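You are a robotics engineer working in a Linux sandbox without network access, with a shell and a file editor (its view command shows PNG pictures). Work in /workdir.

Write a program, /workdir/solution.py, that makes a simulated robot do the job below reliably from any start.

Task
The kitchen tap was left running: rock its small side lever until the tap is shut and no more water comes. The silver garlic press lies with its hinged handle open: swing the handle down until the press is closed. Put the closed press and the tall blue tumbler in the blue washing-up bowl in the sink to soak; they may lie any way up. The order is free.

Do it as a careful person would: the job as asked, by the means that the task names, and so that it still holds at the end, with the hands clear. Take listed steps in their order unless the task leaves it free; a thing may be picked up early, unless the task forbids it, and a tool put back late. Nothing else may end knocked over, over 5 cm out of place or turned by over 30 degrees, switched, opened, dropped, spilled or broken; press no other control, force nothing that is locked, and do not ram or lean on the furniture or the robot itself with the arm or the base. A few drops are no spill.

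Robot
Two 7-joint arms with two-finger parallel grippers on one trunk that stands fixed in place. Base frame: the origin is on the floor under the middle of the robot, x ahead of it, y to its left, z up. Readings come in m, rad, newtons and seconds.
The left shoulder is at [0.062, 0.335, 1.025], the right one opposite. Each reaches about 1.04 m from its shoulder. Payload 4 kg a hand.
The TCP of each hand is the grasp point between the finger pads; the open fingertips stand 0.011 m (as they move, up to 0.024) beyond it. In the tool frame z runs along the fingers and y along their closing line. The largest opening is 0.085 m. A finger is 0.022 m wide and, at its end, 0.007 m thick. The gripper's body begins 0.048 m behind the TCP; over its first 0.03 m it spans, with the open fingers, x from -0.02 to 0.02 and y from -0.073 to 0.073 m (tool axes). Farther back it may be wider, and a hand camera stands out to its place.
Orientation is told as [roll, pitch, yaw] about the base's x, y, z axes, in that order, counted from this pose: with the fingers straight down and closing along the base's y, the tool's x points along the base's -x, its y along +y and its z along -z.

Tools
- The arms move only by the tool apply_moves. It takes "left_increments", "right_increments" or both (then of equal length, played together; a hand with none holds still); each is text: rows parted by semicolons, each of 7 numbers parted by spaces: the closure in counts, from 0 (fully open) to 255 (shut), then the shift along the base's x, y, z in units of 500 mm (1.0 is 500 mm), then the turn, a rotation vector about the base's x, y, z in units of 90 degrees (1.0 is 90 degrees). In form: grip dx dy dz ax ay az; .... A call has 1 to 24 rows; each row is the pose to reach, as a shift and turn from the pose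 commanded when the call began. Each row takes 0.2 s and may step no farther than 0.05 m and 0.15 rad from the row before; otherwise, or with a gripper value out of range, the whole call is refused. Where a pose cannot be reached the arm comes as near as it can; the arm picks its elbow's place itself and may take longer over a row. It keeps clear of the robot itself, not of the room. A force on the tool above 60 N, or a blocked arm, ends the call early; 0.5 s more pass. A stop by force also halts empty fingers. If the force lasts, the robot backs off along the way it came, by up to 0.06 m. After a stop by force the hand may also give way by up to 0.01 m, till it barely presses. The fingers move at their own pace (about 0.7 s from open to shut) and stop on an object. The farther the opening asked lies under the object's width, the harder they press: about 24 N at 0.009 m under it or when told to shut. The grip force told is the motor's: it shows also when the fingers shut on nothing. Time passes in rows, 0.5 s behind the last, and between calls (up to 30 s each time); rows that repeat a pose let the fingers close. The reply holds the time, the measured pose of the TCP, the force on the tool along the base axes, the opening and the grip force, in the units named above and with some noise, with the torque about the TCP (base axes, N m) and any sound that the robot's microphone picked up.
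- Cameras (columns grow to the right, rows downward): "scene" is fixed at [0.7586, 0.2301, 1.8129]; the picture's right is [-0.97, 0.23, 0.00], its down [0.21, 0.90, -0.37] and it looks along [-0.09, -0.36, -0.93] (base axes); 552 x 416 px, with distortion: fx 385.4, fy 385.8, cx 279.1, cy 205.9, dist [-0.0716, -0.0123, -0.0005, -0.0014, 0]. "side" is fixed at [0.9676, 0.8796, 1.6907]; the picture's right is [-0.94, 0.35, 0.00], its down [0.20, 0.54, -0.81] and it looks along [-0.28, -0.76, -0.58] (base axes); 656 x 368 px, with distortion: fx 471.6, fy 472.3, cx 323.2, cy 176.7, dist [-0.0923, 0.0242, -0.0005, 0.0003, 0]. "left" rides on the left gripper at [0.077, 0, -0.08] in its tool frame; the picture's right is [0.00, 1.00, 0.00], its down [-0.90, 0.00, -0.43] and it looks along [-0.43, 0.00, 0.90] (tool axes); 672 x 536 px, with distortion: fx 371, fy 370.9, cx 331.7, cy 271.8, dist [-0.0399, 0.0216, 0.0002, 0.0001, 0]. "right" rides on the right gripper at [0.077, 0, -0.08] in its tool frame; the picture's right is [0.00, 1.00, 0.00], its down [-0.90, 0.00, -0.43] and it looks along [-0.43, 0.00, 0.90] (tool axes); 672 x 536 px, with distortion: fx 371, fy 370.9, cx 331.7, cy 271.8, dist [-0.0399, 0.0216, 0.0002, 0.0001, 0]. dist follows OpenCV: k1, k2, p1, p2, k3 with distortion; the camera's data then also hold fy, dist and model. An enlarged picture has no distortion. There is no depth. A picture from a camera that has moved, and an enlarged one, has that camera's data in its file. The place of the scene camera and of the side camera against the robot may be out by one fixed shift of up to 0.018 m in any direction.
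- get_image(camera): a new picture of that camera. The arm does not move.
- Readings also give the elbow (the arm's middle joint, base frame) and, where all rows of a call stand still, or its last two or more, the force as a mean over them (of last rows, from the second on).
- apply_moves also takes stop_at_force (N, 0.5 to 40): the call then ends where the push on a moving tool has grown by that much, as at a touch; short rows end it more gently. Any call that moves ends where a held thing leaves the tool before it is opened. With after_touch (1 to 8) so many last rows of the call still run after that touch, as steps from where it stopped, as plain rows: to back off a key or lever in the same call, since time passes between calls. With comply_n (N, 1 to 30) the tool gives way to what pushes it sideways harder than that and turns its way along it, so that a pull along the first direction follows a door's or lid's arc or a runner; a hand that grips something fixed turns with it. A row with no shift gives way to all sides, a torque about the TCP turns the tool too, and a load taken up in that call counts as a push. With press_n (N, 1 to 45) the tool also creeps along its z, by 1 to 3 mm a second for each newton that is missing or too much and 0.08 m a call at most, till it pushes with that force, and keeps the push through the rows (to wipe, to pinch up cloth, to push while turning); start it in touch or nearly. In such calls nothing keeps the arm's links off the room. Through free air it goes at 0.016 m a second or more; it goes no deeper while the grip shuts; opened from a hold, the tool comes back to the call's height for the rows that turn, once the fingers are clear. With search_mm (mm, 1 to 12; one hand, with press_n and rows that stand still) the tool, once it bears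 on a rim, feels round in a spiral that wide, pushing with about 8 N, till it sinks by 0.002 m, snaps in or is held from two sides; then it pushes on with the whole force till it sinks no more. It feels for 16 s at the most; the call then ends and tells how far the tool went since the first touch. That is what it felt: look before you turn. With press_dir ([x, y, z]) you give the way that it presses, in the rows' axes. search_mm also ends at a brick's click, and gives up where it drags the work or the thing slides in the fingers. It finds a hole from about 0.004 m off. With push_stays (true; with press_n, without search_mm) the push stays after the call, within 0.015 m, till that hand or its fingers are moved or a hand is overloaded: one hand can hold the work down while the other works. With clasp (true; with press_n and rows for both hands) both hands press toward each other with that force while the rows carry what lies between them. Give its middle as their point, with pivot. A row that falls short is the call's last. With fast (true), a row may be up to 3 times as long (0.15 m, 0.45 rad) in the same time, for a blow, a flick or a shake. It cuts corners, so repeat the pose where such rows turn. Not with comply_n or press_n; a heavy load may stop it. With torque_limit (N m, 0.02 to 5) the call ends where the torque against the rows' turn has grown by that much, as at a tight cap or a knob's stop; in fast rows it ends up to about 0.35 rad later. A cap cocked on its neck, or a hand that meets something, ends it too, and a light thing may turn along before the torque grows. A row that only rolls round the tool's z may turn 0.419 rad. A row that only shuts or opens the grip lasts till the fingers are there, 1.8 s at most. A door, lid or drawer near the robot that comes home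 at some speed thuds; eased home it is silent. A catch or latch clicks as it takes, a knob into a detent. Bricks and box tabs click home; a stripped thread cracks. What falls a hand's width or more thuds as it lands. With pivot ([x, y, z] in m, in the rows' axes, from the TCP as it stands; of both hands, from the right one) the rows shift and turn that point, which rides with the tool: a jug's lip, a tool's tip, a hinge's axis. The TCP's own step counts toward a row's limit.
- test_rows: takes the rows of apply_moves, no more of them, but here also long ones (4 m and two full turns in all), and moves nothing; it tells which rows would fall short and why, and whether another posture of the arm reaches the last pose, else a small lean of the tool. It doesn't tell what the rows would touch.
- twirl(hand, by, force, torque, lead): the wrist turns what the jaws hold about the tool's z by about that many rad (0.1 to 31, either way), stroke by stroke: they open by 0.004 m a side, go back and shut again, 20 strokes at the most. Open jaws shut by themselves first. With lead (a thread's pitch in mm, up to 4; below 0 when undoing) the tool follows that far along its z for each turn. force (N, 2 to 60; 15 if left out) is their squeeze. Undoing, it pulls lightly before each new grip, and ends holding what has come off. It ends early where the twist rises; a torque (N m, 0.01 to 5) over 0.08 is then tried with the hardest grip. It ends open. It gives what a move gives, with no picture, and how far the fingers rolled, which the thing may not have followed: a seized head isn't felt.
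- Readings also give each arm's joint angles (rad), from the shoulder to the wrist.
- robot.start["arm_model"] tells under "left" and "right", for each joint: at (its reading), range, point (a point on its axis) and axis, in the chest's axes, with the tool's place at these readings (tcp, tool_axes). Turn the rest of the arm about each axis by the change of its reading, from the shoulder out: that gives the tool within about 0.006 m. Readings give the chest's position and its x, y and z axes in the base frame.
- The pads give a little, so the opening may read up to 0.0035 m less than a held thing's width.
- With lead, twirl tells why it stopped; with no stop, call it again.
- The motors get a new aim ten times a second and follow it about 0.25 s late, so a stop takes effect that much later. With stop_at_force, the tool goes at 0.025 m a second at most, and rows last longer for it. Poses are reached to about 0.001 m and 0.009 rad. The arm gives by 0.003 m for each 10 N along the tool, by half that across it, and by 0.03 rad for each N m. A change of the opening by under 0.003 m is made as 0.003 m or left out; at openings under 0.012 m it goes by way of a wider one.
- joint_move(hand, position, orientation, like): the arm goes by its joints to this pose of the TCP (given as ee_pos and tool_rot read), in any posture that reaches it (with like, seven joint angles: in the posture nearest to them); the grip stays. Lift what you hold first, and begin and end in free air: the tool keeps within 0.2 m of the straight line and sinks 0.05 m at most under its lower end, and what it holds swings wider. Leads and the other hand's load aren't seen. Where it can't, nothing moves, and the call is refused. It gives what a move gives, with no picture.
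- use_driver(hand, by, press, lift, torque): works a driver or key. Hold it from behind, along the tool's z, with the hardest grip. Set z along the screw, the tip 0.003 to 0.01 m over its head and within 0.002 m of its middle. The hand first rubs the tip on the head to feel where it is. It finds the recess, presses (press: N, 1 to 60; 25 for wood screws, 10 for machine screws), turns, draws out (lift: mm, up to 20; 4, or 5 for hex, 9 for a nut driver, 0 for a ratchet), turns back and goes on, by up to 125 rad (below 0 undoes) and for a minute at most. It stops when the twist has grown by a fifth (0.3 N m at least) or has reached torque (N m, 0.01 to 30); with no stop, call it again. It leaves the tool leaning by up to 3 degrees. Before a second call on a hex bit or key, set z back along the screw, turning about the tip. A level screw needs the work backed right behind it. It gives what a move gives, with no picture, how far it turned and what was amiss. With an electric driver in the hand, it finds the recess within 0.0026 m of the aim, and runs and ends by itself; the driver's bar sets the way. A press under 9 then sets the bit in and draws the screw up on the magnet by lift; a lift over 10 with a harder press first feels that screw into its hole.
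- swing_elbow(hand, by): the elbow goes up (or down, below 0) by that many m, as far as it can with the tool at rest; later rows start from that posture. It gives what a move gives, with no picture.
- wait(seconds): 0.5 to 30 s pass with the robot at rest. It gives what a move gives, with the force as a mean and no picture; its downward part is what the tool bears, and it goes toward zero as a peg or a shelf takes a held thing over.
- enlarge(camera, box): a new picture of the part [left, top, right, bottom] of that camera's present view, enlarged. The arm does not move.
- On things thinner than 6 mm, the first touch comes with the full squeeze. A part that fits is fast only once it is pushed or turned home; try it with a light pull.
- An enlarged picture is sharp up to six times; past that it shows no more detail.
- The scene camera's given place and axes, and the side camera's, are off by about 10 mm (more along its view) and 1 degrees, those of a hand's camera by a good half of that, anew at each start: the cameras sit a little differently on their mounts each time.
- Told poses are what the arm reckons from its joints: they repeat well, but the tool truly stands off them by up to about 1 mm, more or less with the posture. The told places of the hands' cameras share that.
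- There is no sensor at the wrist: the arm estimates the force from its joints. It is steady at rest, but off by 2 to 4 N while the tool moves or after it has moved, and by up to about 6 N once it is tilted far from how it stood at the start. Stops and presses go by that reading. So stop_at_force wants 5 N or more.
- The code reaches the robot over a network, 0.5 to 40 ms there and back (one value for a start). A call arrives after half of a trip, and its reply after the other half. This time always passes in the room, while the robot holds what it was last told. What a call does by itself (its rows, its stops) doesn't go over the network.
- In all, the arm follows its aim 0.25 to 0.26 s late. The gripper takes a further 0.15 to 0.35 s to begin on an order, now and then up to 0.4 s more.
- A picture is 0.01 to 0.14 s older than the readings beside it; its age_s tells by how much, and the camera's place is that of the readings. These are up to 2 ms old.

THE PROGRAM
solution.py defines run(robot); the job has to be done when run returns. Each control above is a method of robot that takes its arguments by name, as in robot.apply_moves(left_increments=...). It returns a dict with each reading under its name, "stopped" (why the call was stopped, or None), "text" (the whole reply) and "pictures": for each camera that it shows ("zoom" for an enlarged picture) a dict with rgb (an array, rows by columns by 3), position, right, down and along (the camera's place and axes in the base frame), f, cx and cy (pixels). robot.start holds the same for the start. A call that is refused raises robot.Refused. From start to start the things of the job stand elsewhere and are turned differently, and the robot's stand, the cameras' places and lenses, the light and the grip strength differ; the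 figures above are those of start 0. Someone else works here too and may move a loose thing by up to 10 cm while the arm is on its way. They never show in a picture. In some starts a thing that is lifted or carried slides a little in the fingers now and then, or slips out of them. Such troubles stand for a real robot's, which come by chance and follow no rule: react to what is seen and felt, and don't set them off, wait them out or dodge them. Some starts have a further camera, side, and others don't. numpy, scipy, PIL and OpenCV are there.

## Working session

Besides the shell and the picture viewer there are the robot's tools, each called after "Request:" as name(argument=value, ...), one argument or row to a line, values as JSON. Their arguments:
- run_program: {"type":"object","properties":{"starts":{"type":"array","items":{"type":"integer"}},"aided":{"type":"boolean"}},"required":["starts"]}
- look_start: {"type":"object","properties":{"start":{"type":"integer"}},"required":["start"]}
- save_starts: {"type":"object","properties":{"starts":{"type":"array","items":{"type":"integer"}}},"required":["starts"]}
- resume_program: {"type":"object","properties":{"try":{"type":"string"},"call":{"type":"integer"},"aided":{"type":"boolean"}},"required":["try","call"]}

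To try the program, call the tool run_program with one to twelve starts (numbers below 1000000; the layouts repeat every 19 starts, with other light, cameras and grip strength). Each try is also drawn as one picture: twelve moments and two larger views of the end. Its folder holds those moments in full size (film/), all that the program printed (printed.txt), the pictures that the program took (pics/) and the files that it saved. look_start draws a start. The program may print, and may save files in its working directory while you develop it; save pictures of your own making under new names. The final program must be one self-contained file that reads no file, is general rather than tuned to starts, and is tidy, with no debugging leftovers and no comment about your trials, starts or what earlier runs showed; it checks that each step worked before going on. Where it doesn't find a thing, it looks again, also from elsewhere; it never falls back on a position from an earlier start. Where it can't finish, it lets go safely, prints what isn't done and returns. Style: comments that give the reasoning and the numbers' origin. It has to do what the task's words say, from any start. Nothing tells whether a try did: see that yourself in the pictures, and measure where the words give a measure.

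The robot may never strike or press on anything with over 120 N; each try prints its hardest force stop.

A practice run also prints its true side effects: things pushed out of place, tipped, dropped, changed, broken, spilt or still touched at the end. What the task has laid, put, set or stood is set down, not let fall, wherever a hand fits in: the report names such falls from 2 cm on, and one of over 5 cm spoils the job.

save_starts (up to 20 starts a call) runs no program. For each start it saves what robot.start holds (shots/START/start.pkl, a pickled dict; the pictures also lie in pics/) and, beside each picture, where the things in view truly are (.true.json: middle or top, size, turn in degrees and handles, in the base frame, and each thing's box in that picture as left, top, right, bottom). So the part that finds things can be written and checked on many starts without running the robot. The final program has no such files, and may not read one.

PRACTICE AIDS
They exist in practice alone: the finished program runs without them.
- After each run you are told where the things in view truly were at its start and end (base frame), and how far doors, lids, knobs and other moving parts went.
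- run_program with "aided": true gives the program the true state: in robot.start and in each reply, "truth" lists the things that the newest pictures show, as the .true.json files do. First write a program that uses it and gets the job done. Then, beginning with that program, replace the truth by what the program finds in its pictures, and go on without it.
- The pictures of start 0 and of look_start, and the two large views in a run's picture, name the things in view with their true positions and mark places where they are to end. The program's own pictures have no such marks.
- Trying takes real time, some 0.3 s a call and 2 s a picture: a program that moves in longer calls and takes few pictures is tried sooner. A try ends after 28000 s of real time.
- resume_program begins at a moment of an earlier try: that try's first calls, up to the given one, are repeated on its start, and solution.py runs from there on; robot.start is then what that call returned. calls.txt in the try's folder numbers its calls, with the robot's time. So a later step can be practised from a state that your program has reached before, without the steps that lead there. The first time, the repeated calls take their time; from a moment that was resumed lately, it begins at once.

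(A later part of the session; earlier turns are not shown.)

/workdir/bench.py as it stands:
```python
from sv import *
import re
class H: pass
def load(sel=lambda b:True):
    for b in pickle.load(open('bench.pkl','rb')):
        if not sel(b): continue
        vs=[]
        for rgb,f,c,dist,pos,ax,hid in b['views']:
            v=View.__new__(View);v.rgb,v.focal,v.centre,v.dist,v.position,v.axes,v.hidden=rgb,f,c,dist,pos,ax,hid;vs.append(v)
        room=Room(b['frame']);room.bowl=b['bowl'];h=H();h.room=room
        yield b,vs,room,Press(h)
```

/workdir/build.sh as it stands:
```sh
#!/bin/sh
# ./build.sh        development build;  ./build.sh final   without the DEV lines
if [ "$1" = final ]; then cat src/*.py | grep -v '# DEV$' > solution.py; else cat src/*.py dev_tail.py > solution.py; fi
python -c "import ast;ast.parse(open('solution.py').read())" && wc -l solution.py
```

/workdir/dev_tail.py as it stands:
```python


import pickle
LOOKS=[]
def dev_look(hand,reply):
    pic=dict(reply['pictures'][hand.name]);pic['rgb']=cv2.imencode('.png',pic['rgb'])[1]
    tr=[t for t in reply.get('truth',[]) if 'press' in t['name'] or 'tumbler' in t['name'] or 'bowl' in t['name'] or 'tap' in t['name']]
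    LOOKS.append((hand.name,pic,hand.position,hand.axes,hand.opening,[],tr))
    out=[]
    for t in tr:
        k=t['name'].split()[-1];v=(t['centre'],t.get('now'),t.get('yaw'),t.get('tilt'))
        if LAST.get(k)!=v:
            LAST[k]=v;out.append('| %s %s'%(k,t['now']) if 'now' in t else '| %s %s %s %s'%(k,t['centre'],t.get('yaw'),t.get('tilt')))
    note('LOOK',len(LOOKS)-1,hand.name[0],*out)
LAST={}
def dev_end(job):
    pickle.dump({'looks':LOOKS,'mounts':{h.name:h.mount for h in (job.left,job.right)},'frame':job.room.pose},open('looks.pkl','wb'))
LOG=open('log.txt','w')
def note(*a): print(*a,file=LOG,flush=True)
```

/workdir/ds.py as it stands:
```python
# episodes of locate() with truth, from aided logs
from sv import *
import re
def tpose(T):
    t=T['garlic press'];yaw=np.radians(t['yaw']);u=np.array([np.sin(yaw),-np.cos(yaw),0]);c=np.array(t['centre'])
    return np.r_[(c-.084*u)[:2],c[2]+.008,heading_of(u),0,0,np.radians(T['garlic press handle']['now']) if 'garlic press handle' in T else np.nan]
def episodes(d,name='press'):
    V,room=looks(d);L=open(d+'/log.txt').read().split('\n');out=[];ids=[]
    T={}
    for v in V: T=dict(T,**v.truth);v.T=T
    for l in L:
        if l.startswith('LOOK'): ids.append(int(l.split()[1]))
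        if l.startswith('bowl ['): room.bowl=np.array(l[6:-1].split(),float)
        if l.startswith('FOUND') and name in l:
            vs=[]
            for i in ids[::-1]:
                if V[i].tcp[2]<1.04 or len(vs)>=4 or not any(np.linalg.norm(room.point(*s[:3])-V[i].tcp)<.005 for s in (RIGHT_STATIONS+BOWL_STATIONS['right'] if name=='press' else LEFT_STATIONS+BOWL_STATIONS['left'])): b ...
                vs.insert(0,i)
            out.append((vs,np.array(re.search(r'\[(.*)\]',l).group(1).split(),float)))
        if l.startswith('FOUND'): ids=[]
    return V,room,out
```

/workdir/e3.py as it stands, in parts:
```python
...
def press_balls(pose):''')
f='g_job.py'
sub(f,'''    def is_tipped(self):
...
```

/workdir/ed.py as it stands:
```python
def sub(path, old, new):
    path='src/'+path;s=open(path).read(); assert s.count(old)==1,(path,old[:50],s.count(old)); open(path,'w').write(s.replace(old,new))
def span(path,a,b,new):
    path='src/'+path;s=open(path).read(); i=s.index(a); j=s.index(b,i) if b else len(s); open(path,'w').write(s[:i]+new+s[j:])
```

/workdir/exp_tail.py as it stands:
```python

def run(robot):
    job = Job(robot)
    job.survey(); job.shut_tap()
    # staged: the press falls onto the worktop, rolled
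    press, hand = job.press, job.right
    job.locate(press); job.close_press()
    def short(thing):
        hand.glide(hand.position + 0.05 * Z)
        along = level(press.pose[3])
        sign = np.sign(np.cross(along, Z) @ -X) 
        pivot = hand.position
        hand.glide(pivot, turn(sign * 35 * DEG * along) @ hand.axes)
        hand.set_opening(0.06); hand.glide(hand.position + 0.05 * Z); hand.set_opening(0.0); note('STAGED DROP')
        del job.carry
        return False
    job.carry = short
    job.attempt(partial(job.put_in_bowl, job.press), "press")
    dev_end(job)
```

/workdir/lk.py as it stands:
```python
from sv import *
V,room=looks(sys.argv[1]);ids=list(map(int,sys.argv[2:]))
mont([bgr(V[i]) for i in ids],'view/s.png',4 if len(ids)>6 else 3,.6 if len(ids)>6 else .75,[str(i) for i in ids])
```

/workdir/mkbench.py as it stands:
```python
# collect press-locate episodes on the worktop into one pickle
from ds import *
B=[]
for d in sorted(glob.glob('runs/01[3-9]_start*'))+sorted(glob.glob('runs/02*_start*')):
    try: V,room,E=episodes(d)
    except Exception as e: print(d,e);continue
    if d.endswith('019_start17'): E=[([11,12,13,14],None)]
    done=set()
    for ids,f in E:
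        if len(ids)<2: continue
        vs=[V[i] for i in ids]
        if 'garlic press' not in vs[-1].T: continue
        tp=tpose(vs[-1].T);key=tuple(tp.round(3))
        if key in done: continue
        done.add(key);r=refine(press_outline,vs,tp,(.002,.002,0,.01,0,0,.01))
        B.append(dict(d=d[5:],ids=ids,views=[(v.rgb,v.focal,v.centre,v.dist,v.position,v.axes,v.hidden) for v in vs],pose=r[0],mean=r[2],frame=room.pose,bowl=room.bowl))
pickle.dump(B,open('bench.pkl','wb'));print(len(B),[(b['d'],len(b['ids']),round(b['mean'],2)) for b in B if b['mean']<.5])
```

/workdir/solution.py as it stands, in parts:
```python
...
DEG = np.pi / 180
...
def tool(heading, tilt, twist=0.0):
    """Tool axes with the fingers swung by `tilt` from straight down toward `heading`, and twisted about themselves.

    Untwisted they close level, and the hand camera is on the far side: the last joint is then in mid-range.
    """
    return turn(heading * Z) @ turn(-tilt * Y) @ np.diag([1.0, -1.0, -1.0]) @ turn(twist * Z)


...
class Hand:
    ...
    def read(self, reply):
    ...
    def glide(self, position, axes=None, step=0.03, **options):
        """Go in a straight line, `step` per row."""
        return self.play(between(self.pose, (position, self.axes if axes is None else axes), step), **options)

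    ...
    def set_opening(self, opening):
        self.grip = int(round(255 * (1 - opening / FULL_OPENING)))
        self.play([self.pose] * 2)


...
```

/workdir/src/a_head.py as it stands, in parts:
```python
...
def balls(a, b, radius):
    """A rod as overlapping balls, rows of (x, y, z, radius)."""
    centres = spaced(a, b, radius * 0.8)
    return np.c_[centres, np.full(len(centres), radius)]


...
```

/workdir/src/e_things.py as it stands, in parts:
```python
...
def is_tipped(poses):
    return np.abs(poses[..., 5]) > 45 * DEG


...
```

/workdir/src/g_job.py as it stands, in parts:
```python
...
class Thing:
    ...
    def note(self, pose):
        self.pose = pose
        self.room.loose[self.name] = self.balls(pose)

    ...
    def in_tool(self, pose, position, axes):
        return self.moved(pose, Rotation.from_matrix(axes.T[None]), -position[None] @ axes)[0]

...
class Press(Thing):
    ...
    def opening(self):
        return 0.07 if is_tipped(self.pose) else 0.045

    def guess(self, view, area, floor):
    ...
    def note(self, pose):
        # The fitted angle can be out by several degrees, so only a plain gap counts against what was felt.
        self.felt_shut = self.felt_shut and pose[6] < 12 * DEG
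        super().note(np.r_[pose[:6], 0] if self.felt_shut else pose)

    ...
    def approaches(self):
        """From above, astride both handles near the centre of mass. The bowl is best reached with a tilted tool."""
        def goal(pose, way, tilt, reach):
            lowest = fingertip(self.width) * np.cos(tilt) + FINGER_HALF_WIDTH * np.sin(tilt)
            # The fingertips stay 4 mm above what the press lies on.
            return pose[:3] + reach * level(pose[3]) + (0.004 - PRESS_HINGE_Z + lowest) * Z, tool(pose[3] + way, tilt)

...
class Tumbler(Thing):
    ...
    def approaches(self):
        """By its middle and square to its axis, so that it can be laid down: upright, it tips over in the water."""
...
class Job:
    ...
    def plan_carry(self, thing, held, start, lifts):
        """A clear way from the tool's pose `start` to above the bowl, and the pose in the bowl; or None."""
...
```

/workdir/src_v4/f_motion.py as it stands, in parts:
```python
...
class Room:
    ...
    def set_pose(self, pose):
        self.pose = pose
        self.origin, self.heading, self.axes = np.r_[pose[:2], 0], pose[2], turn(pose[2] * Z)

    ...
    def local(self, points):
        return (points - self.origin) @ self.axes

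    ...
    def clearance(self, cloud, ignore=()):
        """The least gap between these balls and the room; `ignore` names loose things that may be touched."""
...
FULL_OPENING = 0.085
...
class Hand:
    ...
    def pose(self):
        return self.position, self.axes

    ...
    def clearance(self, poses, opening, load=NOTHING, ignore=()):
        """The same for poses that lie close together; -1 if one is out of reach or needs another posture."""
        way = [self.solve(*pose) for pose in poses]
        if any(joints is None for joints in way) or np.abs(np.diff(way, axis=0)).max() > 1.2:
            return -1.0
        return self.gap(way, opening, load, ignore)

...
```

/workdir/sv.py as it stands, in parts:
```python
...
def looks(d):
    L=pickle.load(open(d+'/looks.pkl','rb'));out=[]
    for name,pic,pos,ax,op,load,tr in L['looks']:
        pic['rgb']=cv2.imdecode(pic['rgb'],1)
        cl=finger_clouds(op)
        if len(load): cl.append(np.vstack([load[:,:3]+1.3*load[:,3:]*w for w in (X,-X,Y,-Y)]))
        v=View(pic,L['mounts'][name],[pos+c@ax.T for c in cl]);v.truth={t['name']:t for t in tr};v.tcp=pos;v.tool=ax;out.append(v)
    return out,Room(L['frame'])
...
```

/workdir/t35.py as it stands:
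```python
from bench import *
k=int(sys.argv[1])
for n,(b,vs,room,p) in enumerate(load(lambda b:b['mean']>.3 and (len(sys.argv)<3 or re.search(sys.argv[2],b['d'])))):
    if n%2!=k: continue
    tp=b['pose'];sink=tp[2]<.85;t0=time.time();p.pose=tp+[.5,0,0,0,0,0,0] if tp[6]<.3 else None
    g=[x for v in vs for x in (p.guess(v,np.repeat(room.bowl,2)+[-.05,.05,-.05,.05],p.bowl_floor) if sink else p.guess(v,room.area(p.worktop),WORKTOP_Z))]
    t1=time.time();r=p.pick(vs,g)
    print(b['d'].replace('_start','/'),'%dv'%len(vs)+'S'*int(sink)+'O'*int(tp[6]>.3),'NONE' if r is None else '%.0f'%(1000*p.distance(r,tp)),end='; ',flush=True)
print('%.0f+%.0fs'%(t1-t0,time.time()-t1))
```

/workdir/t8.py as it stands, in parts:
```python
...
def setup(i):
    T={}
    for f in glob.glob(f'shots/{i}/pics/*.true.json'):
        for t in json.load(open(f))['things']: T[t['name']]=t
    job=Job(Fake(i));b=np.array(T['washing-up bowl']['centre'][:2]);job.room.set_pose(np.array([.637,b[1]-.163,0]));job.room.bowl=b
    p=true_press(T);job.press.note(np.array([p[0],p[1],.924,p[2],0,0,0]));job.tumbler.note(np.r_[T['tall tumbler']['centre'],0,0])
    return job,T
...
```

```bash
cd /workdir && for s in 32 33 35; do echo == $s; grep -nE 'STAGED|FOUND|LOOK.*\||set down|SLID|unsure|FAILED|FELT|held' runs/022_start$s/log.txt | sed -n '/STAGED DROP/,$p' | cut -c1-150 | grep -v 'LOOK.*0\.9[4-9].\]' | tr '\n' ';'; echo; done; python mkbench.py; sed 's/t0=time.time();p.pose/t0=time.time();p.fallen=True;p.pose/; s/(1000\*p.distance(r,tp)),end/(1000*p.distance(r,tp))+"TIP"*int(is_tipped(r)),end/; s/b\[.mean.\]>.3 and/b["mean"]>.3 and b["pose"][6]<.3 and/' t35.py > t44.py
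```

```text
== 32
158:STAGED DROP;163:LOOK 28 r | handle -0.0 | press [0.609, -0.326, 0.916] 1.0 0;193:FOUND garlic press [ 0.6066 -0.243   0.924  -1.5503  0.      0.      0.    ];206:FELT True 0.0106;240:FOUND garlic press [ 0.6068 -0.243   0.924   4.7311  0.      0.      0.    ];258:held 0.78;260:LOOK 43 r | handle -0.0 | press [0.603, -0.263, 0.96] 25.0 0;261:held 0.86;263:LOOK 44 r | handle -0.0 | press [0.598, -0.201, 0.96] 48.0 0;264:held 0.79;267:held 0.83;270:held 0.91;273:held 0.93;275:LOOK 48 r | handle 0.0 | press [0.66, 0.02, 0.96] 119.0 0;276:held 0.99;279:held 0.96;281:LOOK 50 r | handle 0.0 | press [0.764, 0.054, 0.872] 119.0 0;282:held 0.93;283:LOOK 51 r | press [0.763, 0.054, 0.872] 119.0 0;286:set down [-0.0009 -0.     -0.0022];292:LOOK 52 r | handle -0.0 | press [0.783, 0.065, 0.751] 119.0 0;325:FOUND garlic press [0.7112 0.0254 0.759  0.4891 0.     0.     0.    ];
== 33
168:STAGED DROP;173:LOOK 28 r | handle -0.0 | press [0.596, -0.253, 0.916] 21.0 0;203:FOUND garlic press [ 0.5655 -0.1754  0.924   5.0828  0.      0.      0.    ];214:LOOK 33 r | handle -0.0 | press [0.626, -0.31, 0.916] 22.0 0;220:LOOK 34 r | handle -0.0 | press [0.633, -0.322, 0.916] 22.0 0;250:FOUND garlic press [ 0.6025 -0.2449  0.924  -1.1998  0.      0.      0.    ];263:FELT True 0.0108;267:LOOK 40 r | press [0.633, -0.323, 0.916] 22.0 0;297:FOUND garlic press [ 0.6026 -0.2453  0.924   5.0877  0.      0.      0.    ];313:   t 388.9 right [ 0.6291 -0.3129  0.9787] w 0.0000 [1. 1. 2.] [ 0.3  0.6  0.   1.3  0.5  1.2 -1.6] STOP stopped in row 2 (right hand): the held t;318:LOOK 48 r | handle -0.0 | press [0.638, -0.322, 0.916] 16.0 0;347:FOUND garlic press [ 0.6155 -0.242   0.924  -1.2966  0.      0.      0.    ];360:FELT True 0.0108;394:FOUND garlic press [ 0.6158 -0.2419  0.924   4.9844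  0.      0.      0.    ];409:LOOK 61 r | handle -0.0;412:held 0.52;413:SLID [0.3286 0.5145 6.998 ] [-0.098  -2.8214 -0.4373] 0.87;416:held 0.81;419:held 0.88;422:held 0.77;425:held 0.78;428:held 0.88;431:held 0.99;434:held 0.96;436:LOOK 70 r | handle 0.0 | press [0.763, 0.052, 0.873] 119.0 1;437:held 0.94;441:set down [-0.0011 -0.0014 -0.0018];447:LOOK 72 r | handle 0.1 | press [0.782, 0.062, 0.751] 119.0 0;480:FOUND garlic press [0.7103 0.0228 0.759  0.4935 0.     0.     0.    ];
== 35
172:STAGED DROP;177:LOOK 28 r | handle -0.0 | press [0.623, -0.236, 0.916] 113.0 0;207:FOUND garlic press [ 0.5439 -0.267   0.924   0.3875  0.      0.      0.    ];220:FELT True 0.0107;224:LOOK 34 r | handle -0.0;254:FOUND garlic press [ 0.5441 -0.267   0.924   0.3909  0.      0.      0.    ];269:LOOK 41 r | handle -0.0 | press [0.623, -0.237, 0.916] 113.0 0;272:held 0.88;274:LOOK 43 r | handle -0.0 | press [0.597, -0.121, 0.96] 115.0 0;275:held 0.93;278:held 0.87;281:held 0.91;284:held 0.88;286:LOOK 47 r | handle 0.0 | press [0.763, 0.053, 0.872] 118.0 2;287:held 0.98;288:LOOK 48 r | handle 0.0 | press [0.762, 0.053, 0.872] 118.0 2;291:set down [-0.0024 -0.001   0.0007];297:LOOK 49 r | handle -0.0 | press [0.781, 0.064, 0.751] 118.0 0;319:FOUND garlic press [0.7077 0.0257 0.759  0.4861 0.     0.     0.0037];
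runs/014_start2 [Errno 2] No such file or directory: 'runs/014_start2/looks.pkl'
runs/015_start2 [Errno 2] No such file or directory: 'runs/015_start2/looks.pkl'
runs/021_start30 [Errno 2] No such file or directory: 'runs/021_start30/looks.pkl'
51 [('013_start2', 2, np.float64(0.07)), ('021_start31', 4, np.float64(-0.06)), ('021_start33', 3, np.float64(-0.06))]
```

```bash
cd /workdir && (OMP_NUM_THREADS=1 timeout 560 python t44.py 0 > o1.txt & OMP_NUM_THREADS=1 timeout 560 python t44.py 1 > o2.txt; wait); cat o1.txt o2.txt; python - <<'EOF'
s=open('/workdir/exp_tail.py').read()
s=s.replace("hand.glide(hand.position + 0.05 * Z)\n        along","hand.glide(hand.position + 0.09 * Z)\n        along").replace("35 * DEG","62 * DEG").replace("hand.set_opening(0.06);","hand.glide(hand.position - 0.04 * Z, stop_at_force=7); hand.set_opening(0.085); hand.glide(hand.position - 0.06 * hand.axes[:, 2]); hand.glide(hand.position + 0.04 * Z, tool(0, 0.3));")
open('/workdir/exp_tail.py','w').write(s)
EOF
./build.sh && cat exp_tail.py >> solution.py
```

```text
013/3 2vS 285; 013/7 2vS 0; 018/11 2v 2; 018/11 2v 1; 018/13 2v 25; 018/2 2v 2; 018/2 2v 0; 018/6 2v 2; 018/6 2v 1; 019/11 3v 1; 019/14 3v 4; 019/15 3v 0; 019/18 3v 2; 019/2 3v 0; 022/32 3vS 3; 022/35 3vS 0; 11+10s
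013/4 2vS 3; 018/11 2v 0; 018/11 2v 2; 018/13 2v 5; 018/14 2v 30; 018/2 2v 18; 018/2 2v 11; 018/6 2v 0; 018/9 2v 21; 019/13 3v 2; 019/14 3v 1; 019/16 3v 7; 019/2 3v 2; 019/2 3v 1; 022/33 3vS 1; 11+11s
1641 solution.py
```

Request:
run_program(
  starts=[32,34,37],
  aided=true,
)

```text
start 32: the program ran to its end; ended at 286 s after 91 calls; force stops 0; side effects: garlic press was let fall 4 cm into its place; picture: runs/023_start32/film.png
truly, at the start (base frame, m): kitchen tap middle [0.948, -0.101, 0.965], turned to 14.0 degrees (shut 0.0, open 40.0); garlic press handle middle [0.57, -0.284, 0.988], turned to 59.9 degrees (shut 0.0, open 115.0); garlic press middle [0.588, -0.334, 0.916], turned 20.0 degrees; washing-up bowl middle [0.785, 0.065, 0.798], turned 180.0 degrees; tall tumbler middle [0.51, 0.446, 1.003], turned 125.0 degrees; floral tea towel middle [0.585, -0.521, 1.213], its own corners [[0.584, -0.535, 1.485], [0.655, -0.552, 1.194], [0.596, -0.524, 0.989], [0.491, -0.556, 1.106]], 11% lying open; small pot holder middle [0.576, -0.543, 1.361], its own corners [[0.575, -0.545, 1.424], [0.522, -0.529, 1.361], [0.577, -0.541, 1.301], [0.632, -0.542, 1.363]], 34% lying open
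truly, at the end (base frame, m): kitchen tap middle [0.942, -0.101, 0.958], turned to -0.0 degrees (shut 0.0, open 40.0); garlic press handle middle [0.668, -0.292, 0.918], turned to -0.0 degrees (shut 0.0, open 115.0); garlic press middle [0.656, -0.306, 0.917], turned 93.0 degrees; washing-up bowl middle [0.785, 0.065, 0.798], turned 180.0 degrees; tall tumbler middle [0.51, 0.446, 1.003], turned 125.0 degrees; floral tea towel middle [0.585, -0.521, 1.213], its own corners [[0.584, -0.535, 1.485], [0.655, -0.552, 1.194], [0.596, -0.524, 0.989], [0.491, -0.556, 1.106]], 11% lying open; small pot holder middle [0.576, -0.543, 1.361], its own corners [[0.575, -0.545, 1.424], [0.522, -0.529, 1.361], [0.577, -0.541, 1.301], [0.632, -0.542, 1.363]], 34% lying open; mug middle [0.717, 0.481, 0.952], turned 140.0 degrees; pot holder middle [0.769, -0.531, 1.402], its own corners [[0.77, -0.535, 1.487], [0.708, -0.506, 1.397], [0.772, -0.547, 1.323], [0.821, -0.492, 1.397]], 40% lying open; sponge middle [0.798, -0.381, 1.008]
truly, parts that move: kitchen tap turns from 0 (shut) to 40 (open) degrees: 14 at the start, -0 to 14 on the way, -0 at the end; garlic press handle turns from 0 (shut) to 115 (open) degrees: 59.9 at the start, -0 to 59.9 on the way, -0 at the end; hand soap bottle pump slides from 0 (shut) to 14 (open) mm: -0 at the start, -0 to -0 on the way, -0 at the end; dish soap bottle pump slides from 0 (shut) to 14 (open) mm: -0 at the start, -0 to -0 on the way, -0 at the end
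Not done: press, because there is no clear way to take the garlic press to the bowl.

start 34: the program ran to its end; ended at 380 s after 128 calls; force stops 0; side effects: none; picture: runs/023_start34/film.png
truly, at the start (base frame, m): kitchen tap middle [0.948, -0.201, 0.965], turned to 14.0 degrees (shut 0.0, open 40.0); garlic press handle middle [0.583, -0.458, 0.988], turned to 59.9 degrees (shut 0.0, open 115.0); garlic press middle [0.54, -0.428, 0.916], turned -125.0 degrees; washing-up bowl middle [0.785, -0.035, 0.798], turned 180.0 degrees; tall tumbler middle [0.553, 0.423, 1.003], turned 148.0 degrees; floral tea towel middle [0.585, -0.622, 1.213], its own corners [[0.584, -0.635, 1.485], [0.655, -0.652, 1.194], [0.596, -0.624, 0.989], [0.491, -0.656, 1.106]], 11% lying open
truly, at the end (base frame, m): kitchen tap middle [0.942, -0.201, 0.958], turned to -0.0 degrees (shut 0.0, open 40.0); garlic press handle middle [0.803, -0.033, 0.753], turned to -0.0 degrees (shut 0.0, open 115.0); garlic press middle [0.785, -0.026, 0.752], turned 22.0 degrees; washing-up bowl middle [0.785, -0.035, 0.798], turned 180.0 degrees; tall tumbler middle [0.553, 0.423, 1.003], turned 148.0 degrees; floral tea towel middle [0.585, -0.622, 1.213], its own corners [[0.584, -0.635, 1.485], [0.655, -0.652, 1.194], [0.596, -0.624, 0.989], [0.491, -0.656, 1.106]], 11% lying open; small pot holder middle [0.576, -0.644, 1.361], its own corners [[0.575, -0.645, 1.424], [0.522, -0.629, 1.361], [0.577, -0.641, 1.301], [0.631, -0.642, 1.363]], 34% lying open; mug middle [0.717, 0.38, 0.952], turned 140.0 degrees
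truly, parts that move: kitchen tap turns from 0 (shut) to 40 (open) degrees: 14 at the start, -0 to 14 on the way, -0 at the end; garlic press handle turns from 0 (shut) to 115 (open) degrees: 59.9 at the start, -0 to 59.9 on the way, -0 at the end; hand soap bottle pump slides from 0 (shut) to 14 (open) mm: -0 at the start, -0 to -0 on the way, -0 at the end; dish soap bottle pump slides from 0 (shut) to 14 (open) mm: -0 at the start, -0 to -0 on the way, -0 at the end

start 37: the program ran to its end; ended at 292 s after 92 calls; force stops 0; side effects: garlic press was let fall 4 cm into its place; picture: runs/023_start37/film.png
truly, at the start (base frame, m): kitchen tap middle [0.948, -0.201, 0.965], turned to 14.0 degrees (shut 0.0, open 40.0); garlic press handle middle [0.648, -0.295, 0.987], turned to 59.5 degrees (shut 0.0, open 115.0); garlic press middle [0.652, -0.347, 0.916], turned 4.0 degrees; washing-up bowl middle [0.785, -0.035, 0.798], turned 180.0 degrees; tall tumbler middle [0.562, 0.149, 1.003], turned 88.0 degrees; floral tea towel middle [0.585, -0.622, 1.213], its own corners [[0.584, -0.635, 1.485], [0.655, -0.652, 1.194], [0.596, -0.624, 0.989], [0.491, -0.656, 1.106]], 11% lying open
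truly, at the end (base frame, m): kitchen tap middle [0.942, -0.201, 0.958], turned to -0.0 degrees (shut 0.0, open 40.0); garlic press handle middle [0.697, -0.342, 0.918], turned to -0.0 degrees (shut 0.0, open 115.0); garlic press middle [0.688, -0.358, 0.917], turned 103.0 degrees; washing-up bowl middle [0.785, -0.035, 0.798], turned 180.0 degrees; tall tumbler middle [0.562, 0.149, 1.003], turned 88.0 degrees; floral tea towel middle [0.585, -0.622, 1.213], its own corners [[0.584, -0.635, 1.485], [0.655, -0.652, 1.194], [0.596, -0.624, 0.989], [0.491, -0.656, 1.106]], 11% lying open; mug middle [0.717, 0.38, 0.952], turned 140.0 degrees
truly, parts that move: kitchen tap turns from 0 (shut) to 40 (open) degrees: 14 at the start, -0 to 14 on the way, -0 at the end; garlic press handle turns from 0 (shut) to 115 (open) degrees: 59.5 at the start, -0 to 59.5 on the way, -0 at the end; hand soap bottle pump slides from 0 (shut) to 14 (open) mm: -0 at the start, -0 to -0 on the way, -0 at the end; dish soap bottle pump slides from 0 (shut) to 14 (open) mm: -0 at the start, -0 to -0 on the way, -0 at the end
Not done: press, because there is no clear way to take the garlic press to the bowl.
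```

```bash
cd /workdir && grep -E 'FOUND|frame' runs/023_start3[27]/log.txt | cut -c1-150; cat > t45.py <<'EOF'
from t8 import *
def why(job,th):
    hand=th.hand;room=job.room
    print('press clearance %.3f'%room.clearance(th.balls(th.pose)+[0,0,.02,0],[th.name]),room.local(th.pose[:3]))
    for ap in th.approaches():
        pos,ax=ap.goal(th.pose);way_in=[(pos+st+.004*Z,ax) for st in (ap.stages[0],*ap.stages)]
        c=hand.clearance(way_in,th.opening,ignore=[th.name])
        print({k:round(v,2) for k,v in ap.goal.keywords.items()},round(c,3),[bool(job.plan_carry(th,th.in_tool(th.pose,pos,ax),(pos,ax),[l])) for l in th.lifts] if c>.003 else '',end=' | ')
    print()
for i,d in ((32,'023_start32'),(37,'023_start37')):
    job,T=setup(i);L=[l for l in open(f'runs/{d}/log.txt') if 'FOUND garlic' in l][-1]
    job.room.set_pose(pickle.load(open(f'runs/{d}/looks.pkl','rb'))['frame'])
    job.press.note(np.array(L.split('[')[1].split(']')[0].split(),float));why(job,job.press)
EOF
python t45.py | sed "s/np.float64//g; s/[{}'()]//g" | cut -c1-1500
```

```text
runs/023_start32/log.txt:frame [ 0.6665 -0.1065  0.0003] [ 0.6377 -0.0983 -0.0005] 0.9
runs/023_start32/log.txt:FOUND tumbler [0.5106 0.446  1.003  0.     0.    ]
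runs/023_start32/log.txt:FOUND garlic press [ 0.5594 -0.2555  0.924  -1.2327  0.      0.      1.0618]
runs/023_start32/log.txt:FOUND garlic press [ 0.5591 -0.2552  0.924   5.0514  0.      0.      0.    ]
runs/023_start32/log.txt:FOUND garlic press [ 0.5592 -0.2548  0.924   5.0524  0.      0.      0.    ]
runs/023_start32/log.txt:FOUND garlic press [ 0.6596 -0.2215  0.924   4.762   0.0628 -1.5708  0.0004]
runs/023_start37/log.txt:frame [ 0.6186 -0.205  -0.0092] [ 0.6376 -0.1987 -0.0013] 0.84
runs/023_start37/log.txt:FOUND tumbler [0.5617 0.1489 1.003  0.     0.    ]
runs/023_start37/log.txt:FOUND garlic press [ 0.6456 -0.2648  0.924   4.7799  0.      0.      1.0447]
runs/023_start37/log.txt:FOUND garlic press [ 0.6457 -0.2658  0.924   4.775   0.      0.      0.0114]
runs/023_start37/log.txt:FOUND garlic press [ 0.6458 -0.2657  0.924  -1.5043  0.      0.      0.    ]
runs/023_start37/log.txt:FOUND garlic press [ 0.6757 -0.2739  0.924   4.9278  0.0628 -1.5708  0.002 ]
press clearance 0.021 [ 0.0219 -0.1231  0.924 ]
way: 0, tilt: 0.44, reach: 0.07 -0.001  | way: 3.14, tilt: 0.44, reach: 0.07 -0.033  | way: 0, tilt: 0.31, reach: 0.07 -0.001  | way: 3.14, tilt: 0.31, reach: 0.07 -0.002  | way: 0, tilt: 0.56, reach: 0.07 -0.001  | way: 3.14, tilt: 0.56, reach: 0.07 -0.066  | way: 0, tilt: 0.17, reach: 0.07 -0.001  | way: 3.14, tilt: 0.17, reach: 0.07 -0.002  | way: 0, tilt: 0.05, reach: 0.07 -0.001  | way: 3.14, tilt: 0.05, reach: 0.07 -0.001  | way: 0, tilt: 0.44, reach: 0.06 -0.002  | way: 3.14, tilt: 0.44, reach: 0.06 -0.02  | way: 0, tilt: 0.31, reach: 0.06 -0.0  | way: 3.14, tilt: 0.31, reach: 0.06 -0.001  | way: 0, tilt: 0.56, reach: 0.06 -0.001  | way: 3.14, tilt: 0.56, reach: 0.06 -0.053  | way: 0, tilt: 0.17, reach: 0.06 -0.0  | way: 3.14, tilt: 0.17, reach: 0.06 -0.001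  | way: 0, tilt: 0.05, reach: 0.06 -0.001  | way: 3.14, tilt: 0.05, reach: 0.06 -0.001  | way: 0, tilt: 0.44, reach: 0.1 -0.002  | way: 3.14, tilt: 0.44, reach: 0.1 -0.053  | way: 0, tilt: 0.31, reach: 0.1 -0.002  | way: 3.14, tilt: 0.31, reach: 0.1 -0.018  | way: 0, tilt: 0.56, reach: 0.1 -0.002  | way: 3.14, tilt: 0.56, reach: 0.1 -0.072  | way: 0, tilt: 0.17, reach: 0.1 -0.002  | way: 3.14, tilt: 0.17, reach: 0.1 -0.003  | way: 0, tilt: 0.05, reach: 0.1 -0.002  | way: 3.14, tilt: 0.05, reach: 0.1 -0.003  | 
press clearance -0.001 [ 0.0382 -0.0752  0.924 ]
way: 0, tilt: 0.44, reach: 0.07 -0.004  | way: 3.14, tilt: 0.44, reach: 0.07 -1.0  | way: 0, tilt: 0.31, reach: 0.07 -0.004  | way: 3.14, tilt: 0.31, reach: 0.07 -1.0  | way: 0, tilt: 0.56, reach: 0.07 -0.004  | way: 3.14, tilt: 0.56, reach: 0.07 -1.0  | way: 0, tilt: 0.17, reach: 0.07 -0.002  | way: 3.14, tilt: 0.17, reach: 0.07 -1.0  | way: 0, tilt: 0.05, reach: 0.07 -0.005  | way: 3.14, tilt: 0.05, reach: 0.07 -0.001  | way: 0, tilt: 0.44, reach: 0.06 -0.001  | way: 3.14, tilt: 0.44, reach: 0.06 -1.0  | way: 0, tilt: 0.31, reach: 0.06 -0.0  | way: 3.14, tilt: 0.31, reach: 0.06 -1.0  | way: 0, tilt: 0.56, reach: 0.06 -0.002  | way: 3.14, tilt: 0.56, reach: 0.06 -1.0  | way: 0, tilt: 0.17, reach: 0.06 0.001  | way: 3.14, tilt: 0.17, reach: 0.06 -0.001  | way: 0, tilt: 0.05, reach: 0.06 -0.001  | way: 3.14, tilt: 0.05, reach: 0.06 -0.001  | way: 0, tilt: 0.44, reach: 0.1 -0.008  | way: 3.14, tilt: 0.44, reach: 0.1 -1.0  | way: 0, tilt: 0.31, reach: 0.1 -0.008  | way: 3.14, tilt: 0.31, reach: 0.1 -1.0  | way: 0, tilt: 0.56, reach: 0.1 -0.0  | way: 3.14, tilt: 0.56, reach: 0.1 -1.0  | way: 0, tilt: 0.17, reach: 0.1 -0.003  | way: 3.14, tilt: 0.17, reach: 0.1 -1.0  | way: 0, tilt: 0.05, reach: 0.1 -0.004  | way: 3.14,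 tilt: 0.05, reach: 0.1 -0.007  | 
```

```bash
cd /workdir && python lk.py runs/023_start32 28 29 30
```

```text
(no output)
```

View /workdir/view/s.png

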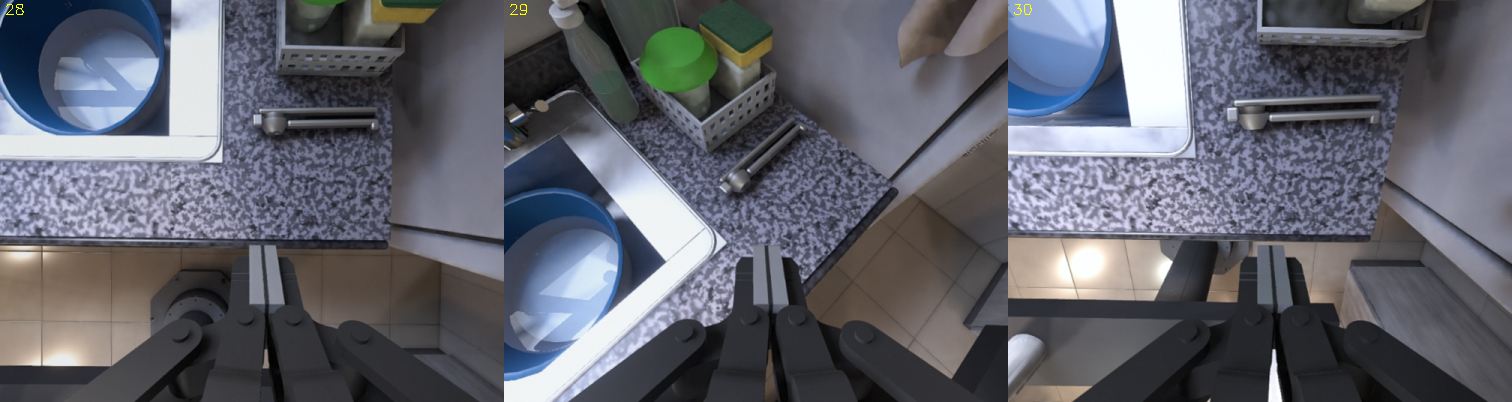

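```bash
cd /workdir && python - <<'EOF'
from ed import *
sub('g_job.py',"        return 0.07 if is_tipped(self.pose) else 0.045\n","        return min(0.045 + 0.1 * self.pose[6] * is_tipped(self.pose), FULL_OPENING)\n")
EOF
python t45.py | sed "s/np.float64//g; s/[{}'()]//g" | cut -c1-500; ./build.sh
```

```text
press clearance 0.021 [ 0.0219 -0.1231  0.924 ]
way: 0, tilt: 0.44, reach: 0.07 0.006 [True, True, False] | way: 3.14, tilt: 0.44, reach: 0.07 -0.033  | way: 0, tilt: 0.31, reach: 0.07 0.006 [True, False, False] | way: 3.14, tilt: 0.31, reach: 0.07 0.002  | way: 0, tilt: 0.56, reach: 0.07 0.005 [True, True, False] | way: 3.14, tilt: 0.56, reach: 0.07 -0.066  | way: 0, tilt: 0.17, reach: 0.07 0.007 [False, False, False] | way: 3.14, tilt: 0.17, reach: 0.07 0.006 [False, False, False] | way: 0, tilt: 0.05, reach: 0.07 0.006 [False, False, False
press clearance -0.001 [ 0.0382 -0.0752  0.924 ]
way: 0, tilt: 0.44, reach: 0.07 -0.001  | way: 3.14, tilt: 0.44, reach: 0.07 -1.0  | way: 0, tilt: 0.31, reach: 0.07 -0.002  | way: 3.14, tilt: 0.31, reach: 0.07 -1.0  | way: 0, tilt: 0.56, reach: 0.07 -0.0  | way: 3.14, tilt: 0.56, reach: 0.07 -1.0  | way: 0, tilt: 0.17, reach: 0.07 -0.003  | way: 3.14, tilt: 0.17, reach: 0.07 -1.0  | way: 0, tilt: 0.05, reach: 0.07 -0.0  | way: 3.14, tilt: 0.05, reach: 0.07 -0.003  | way: 0, tilt: 0.44, reach: 0.06 0.005 [True, True, False] | way: 3.14, tilt: 
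1641 solution.py
```

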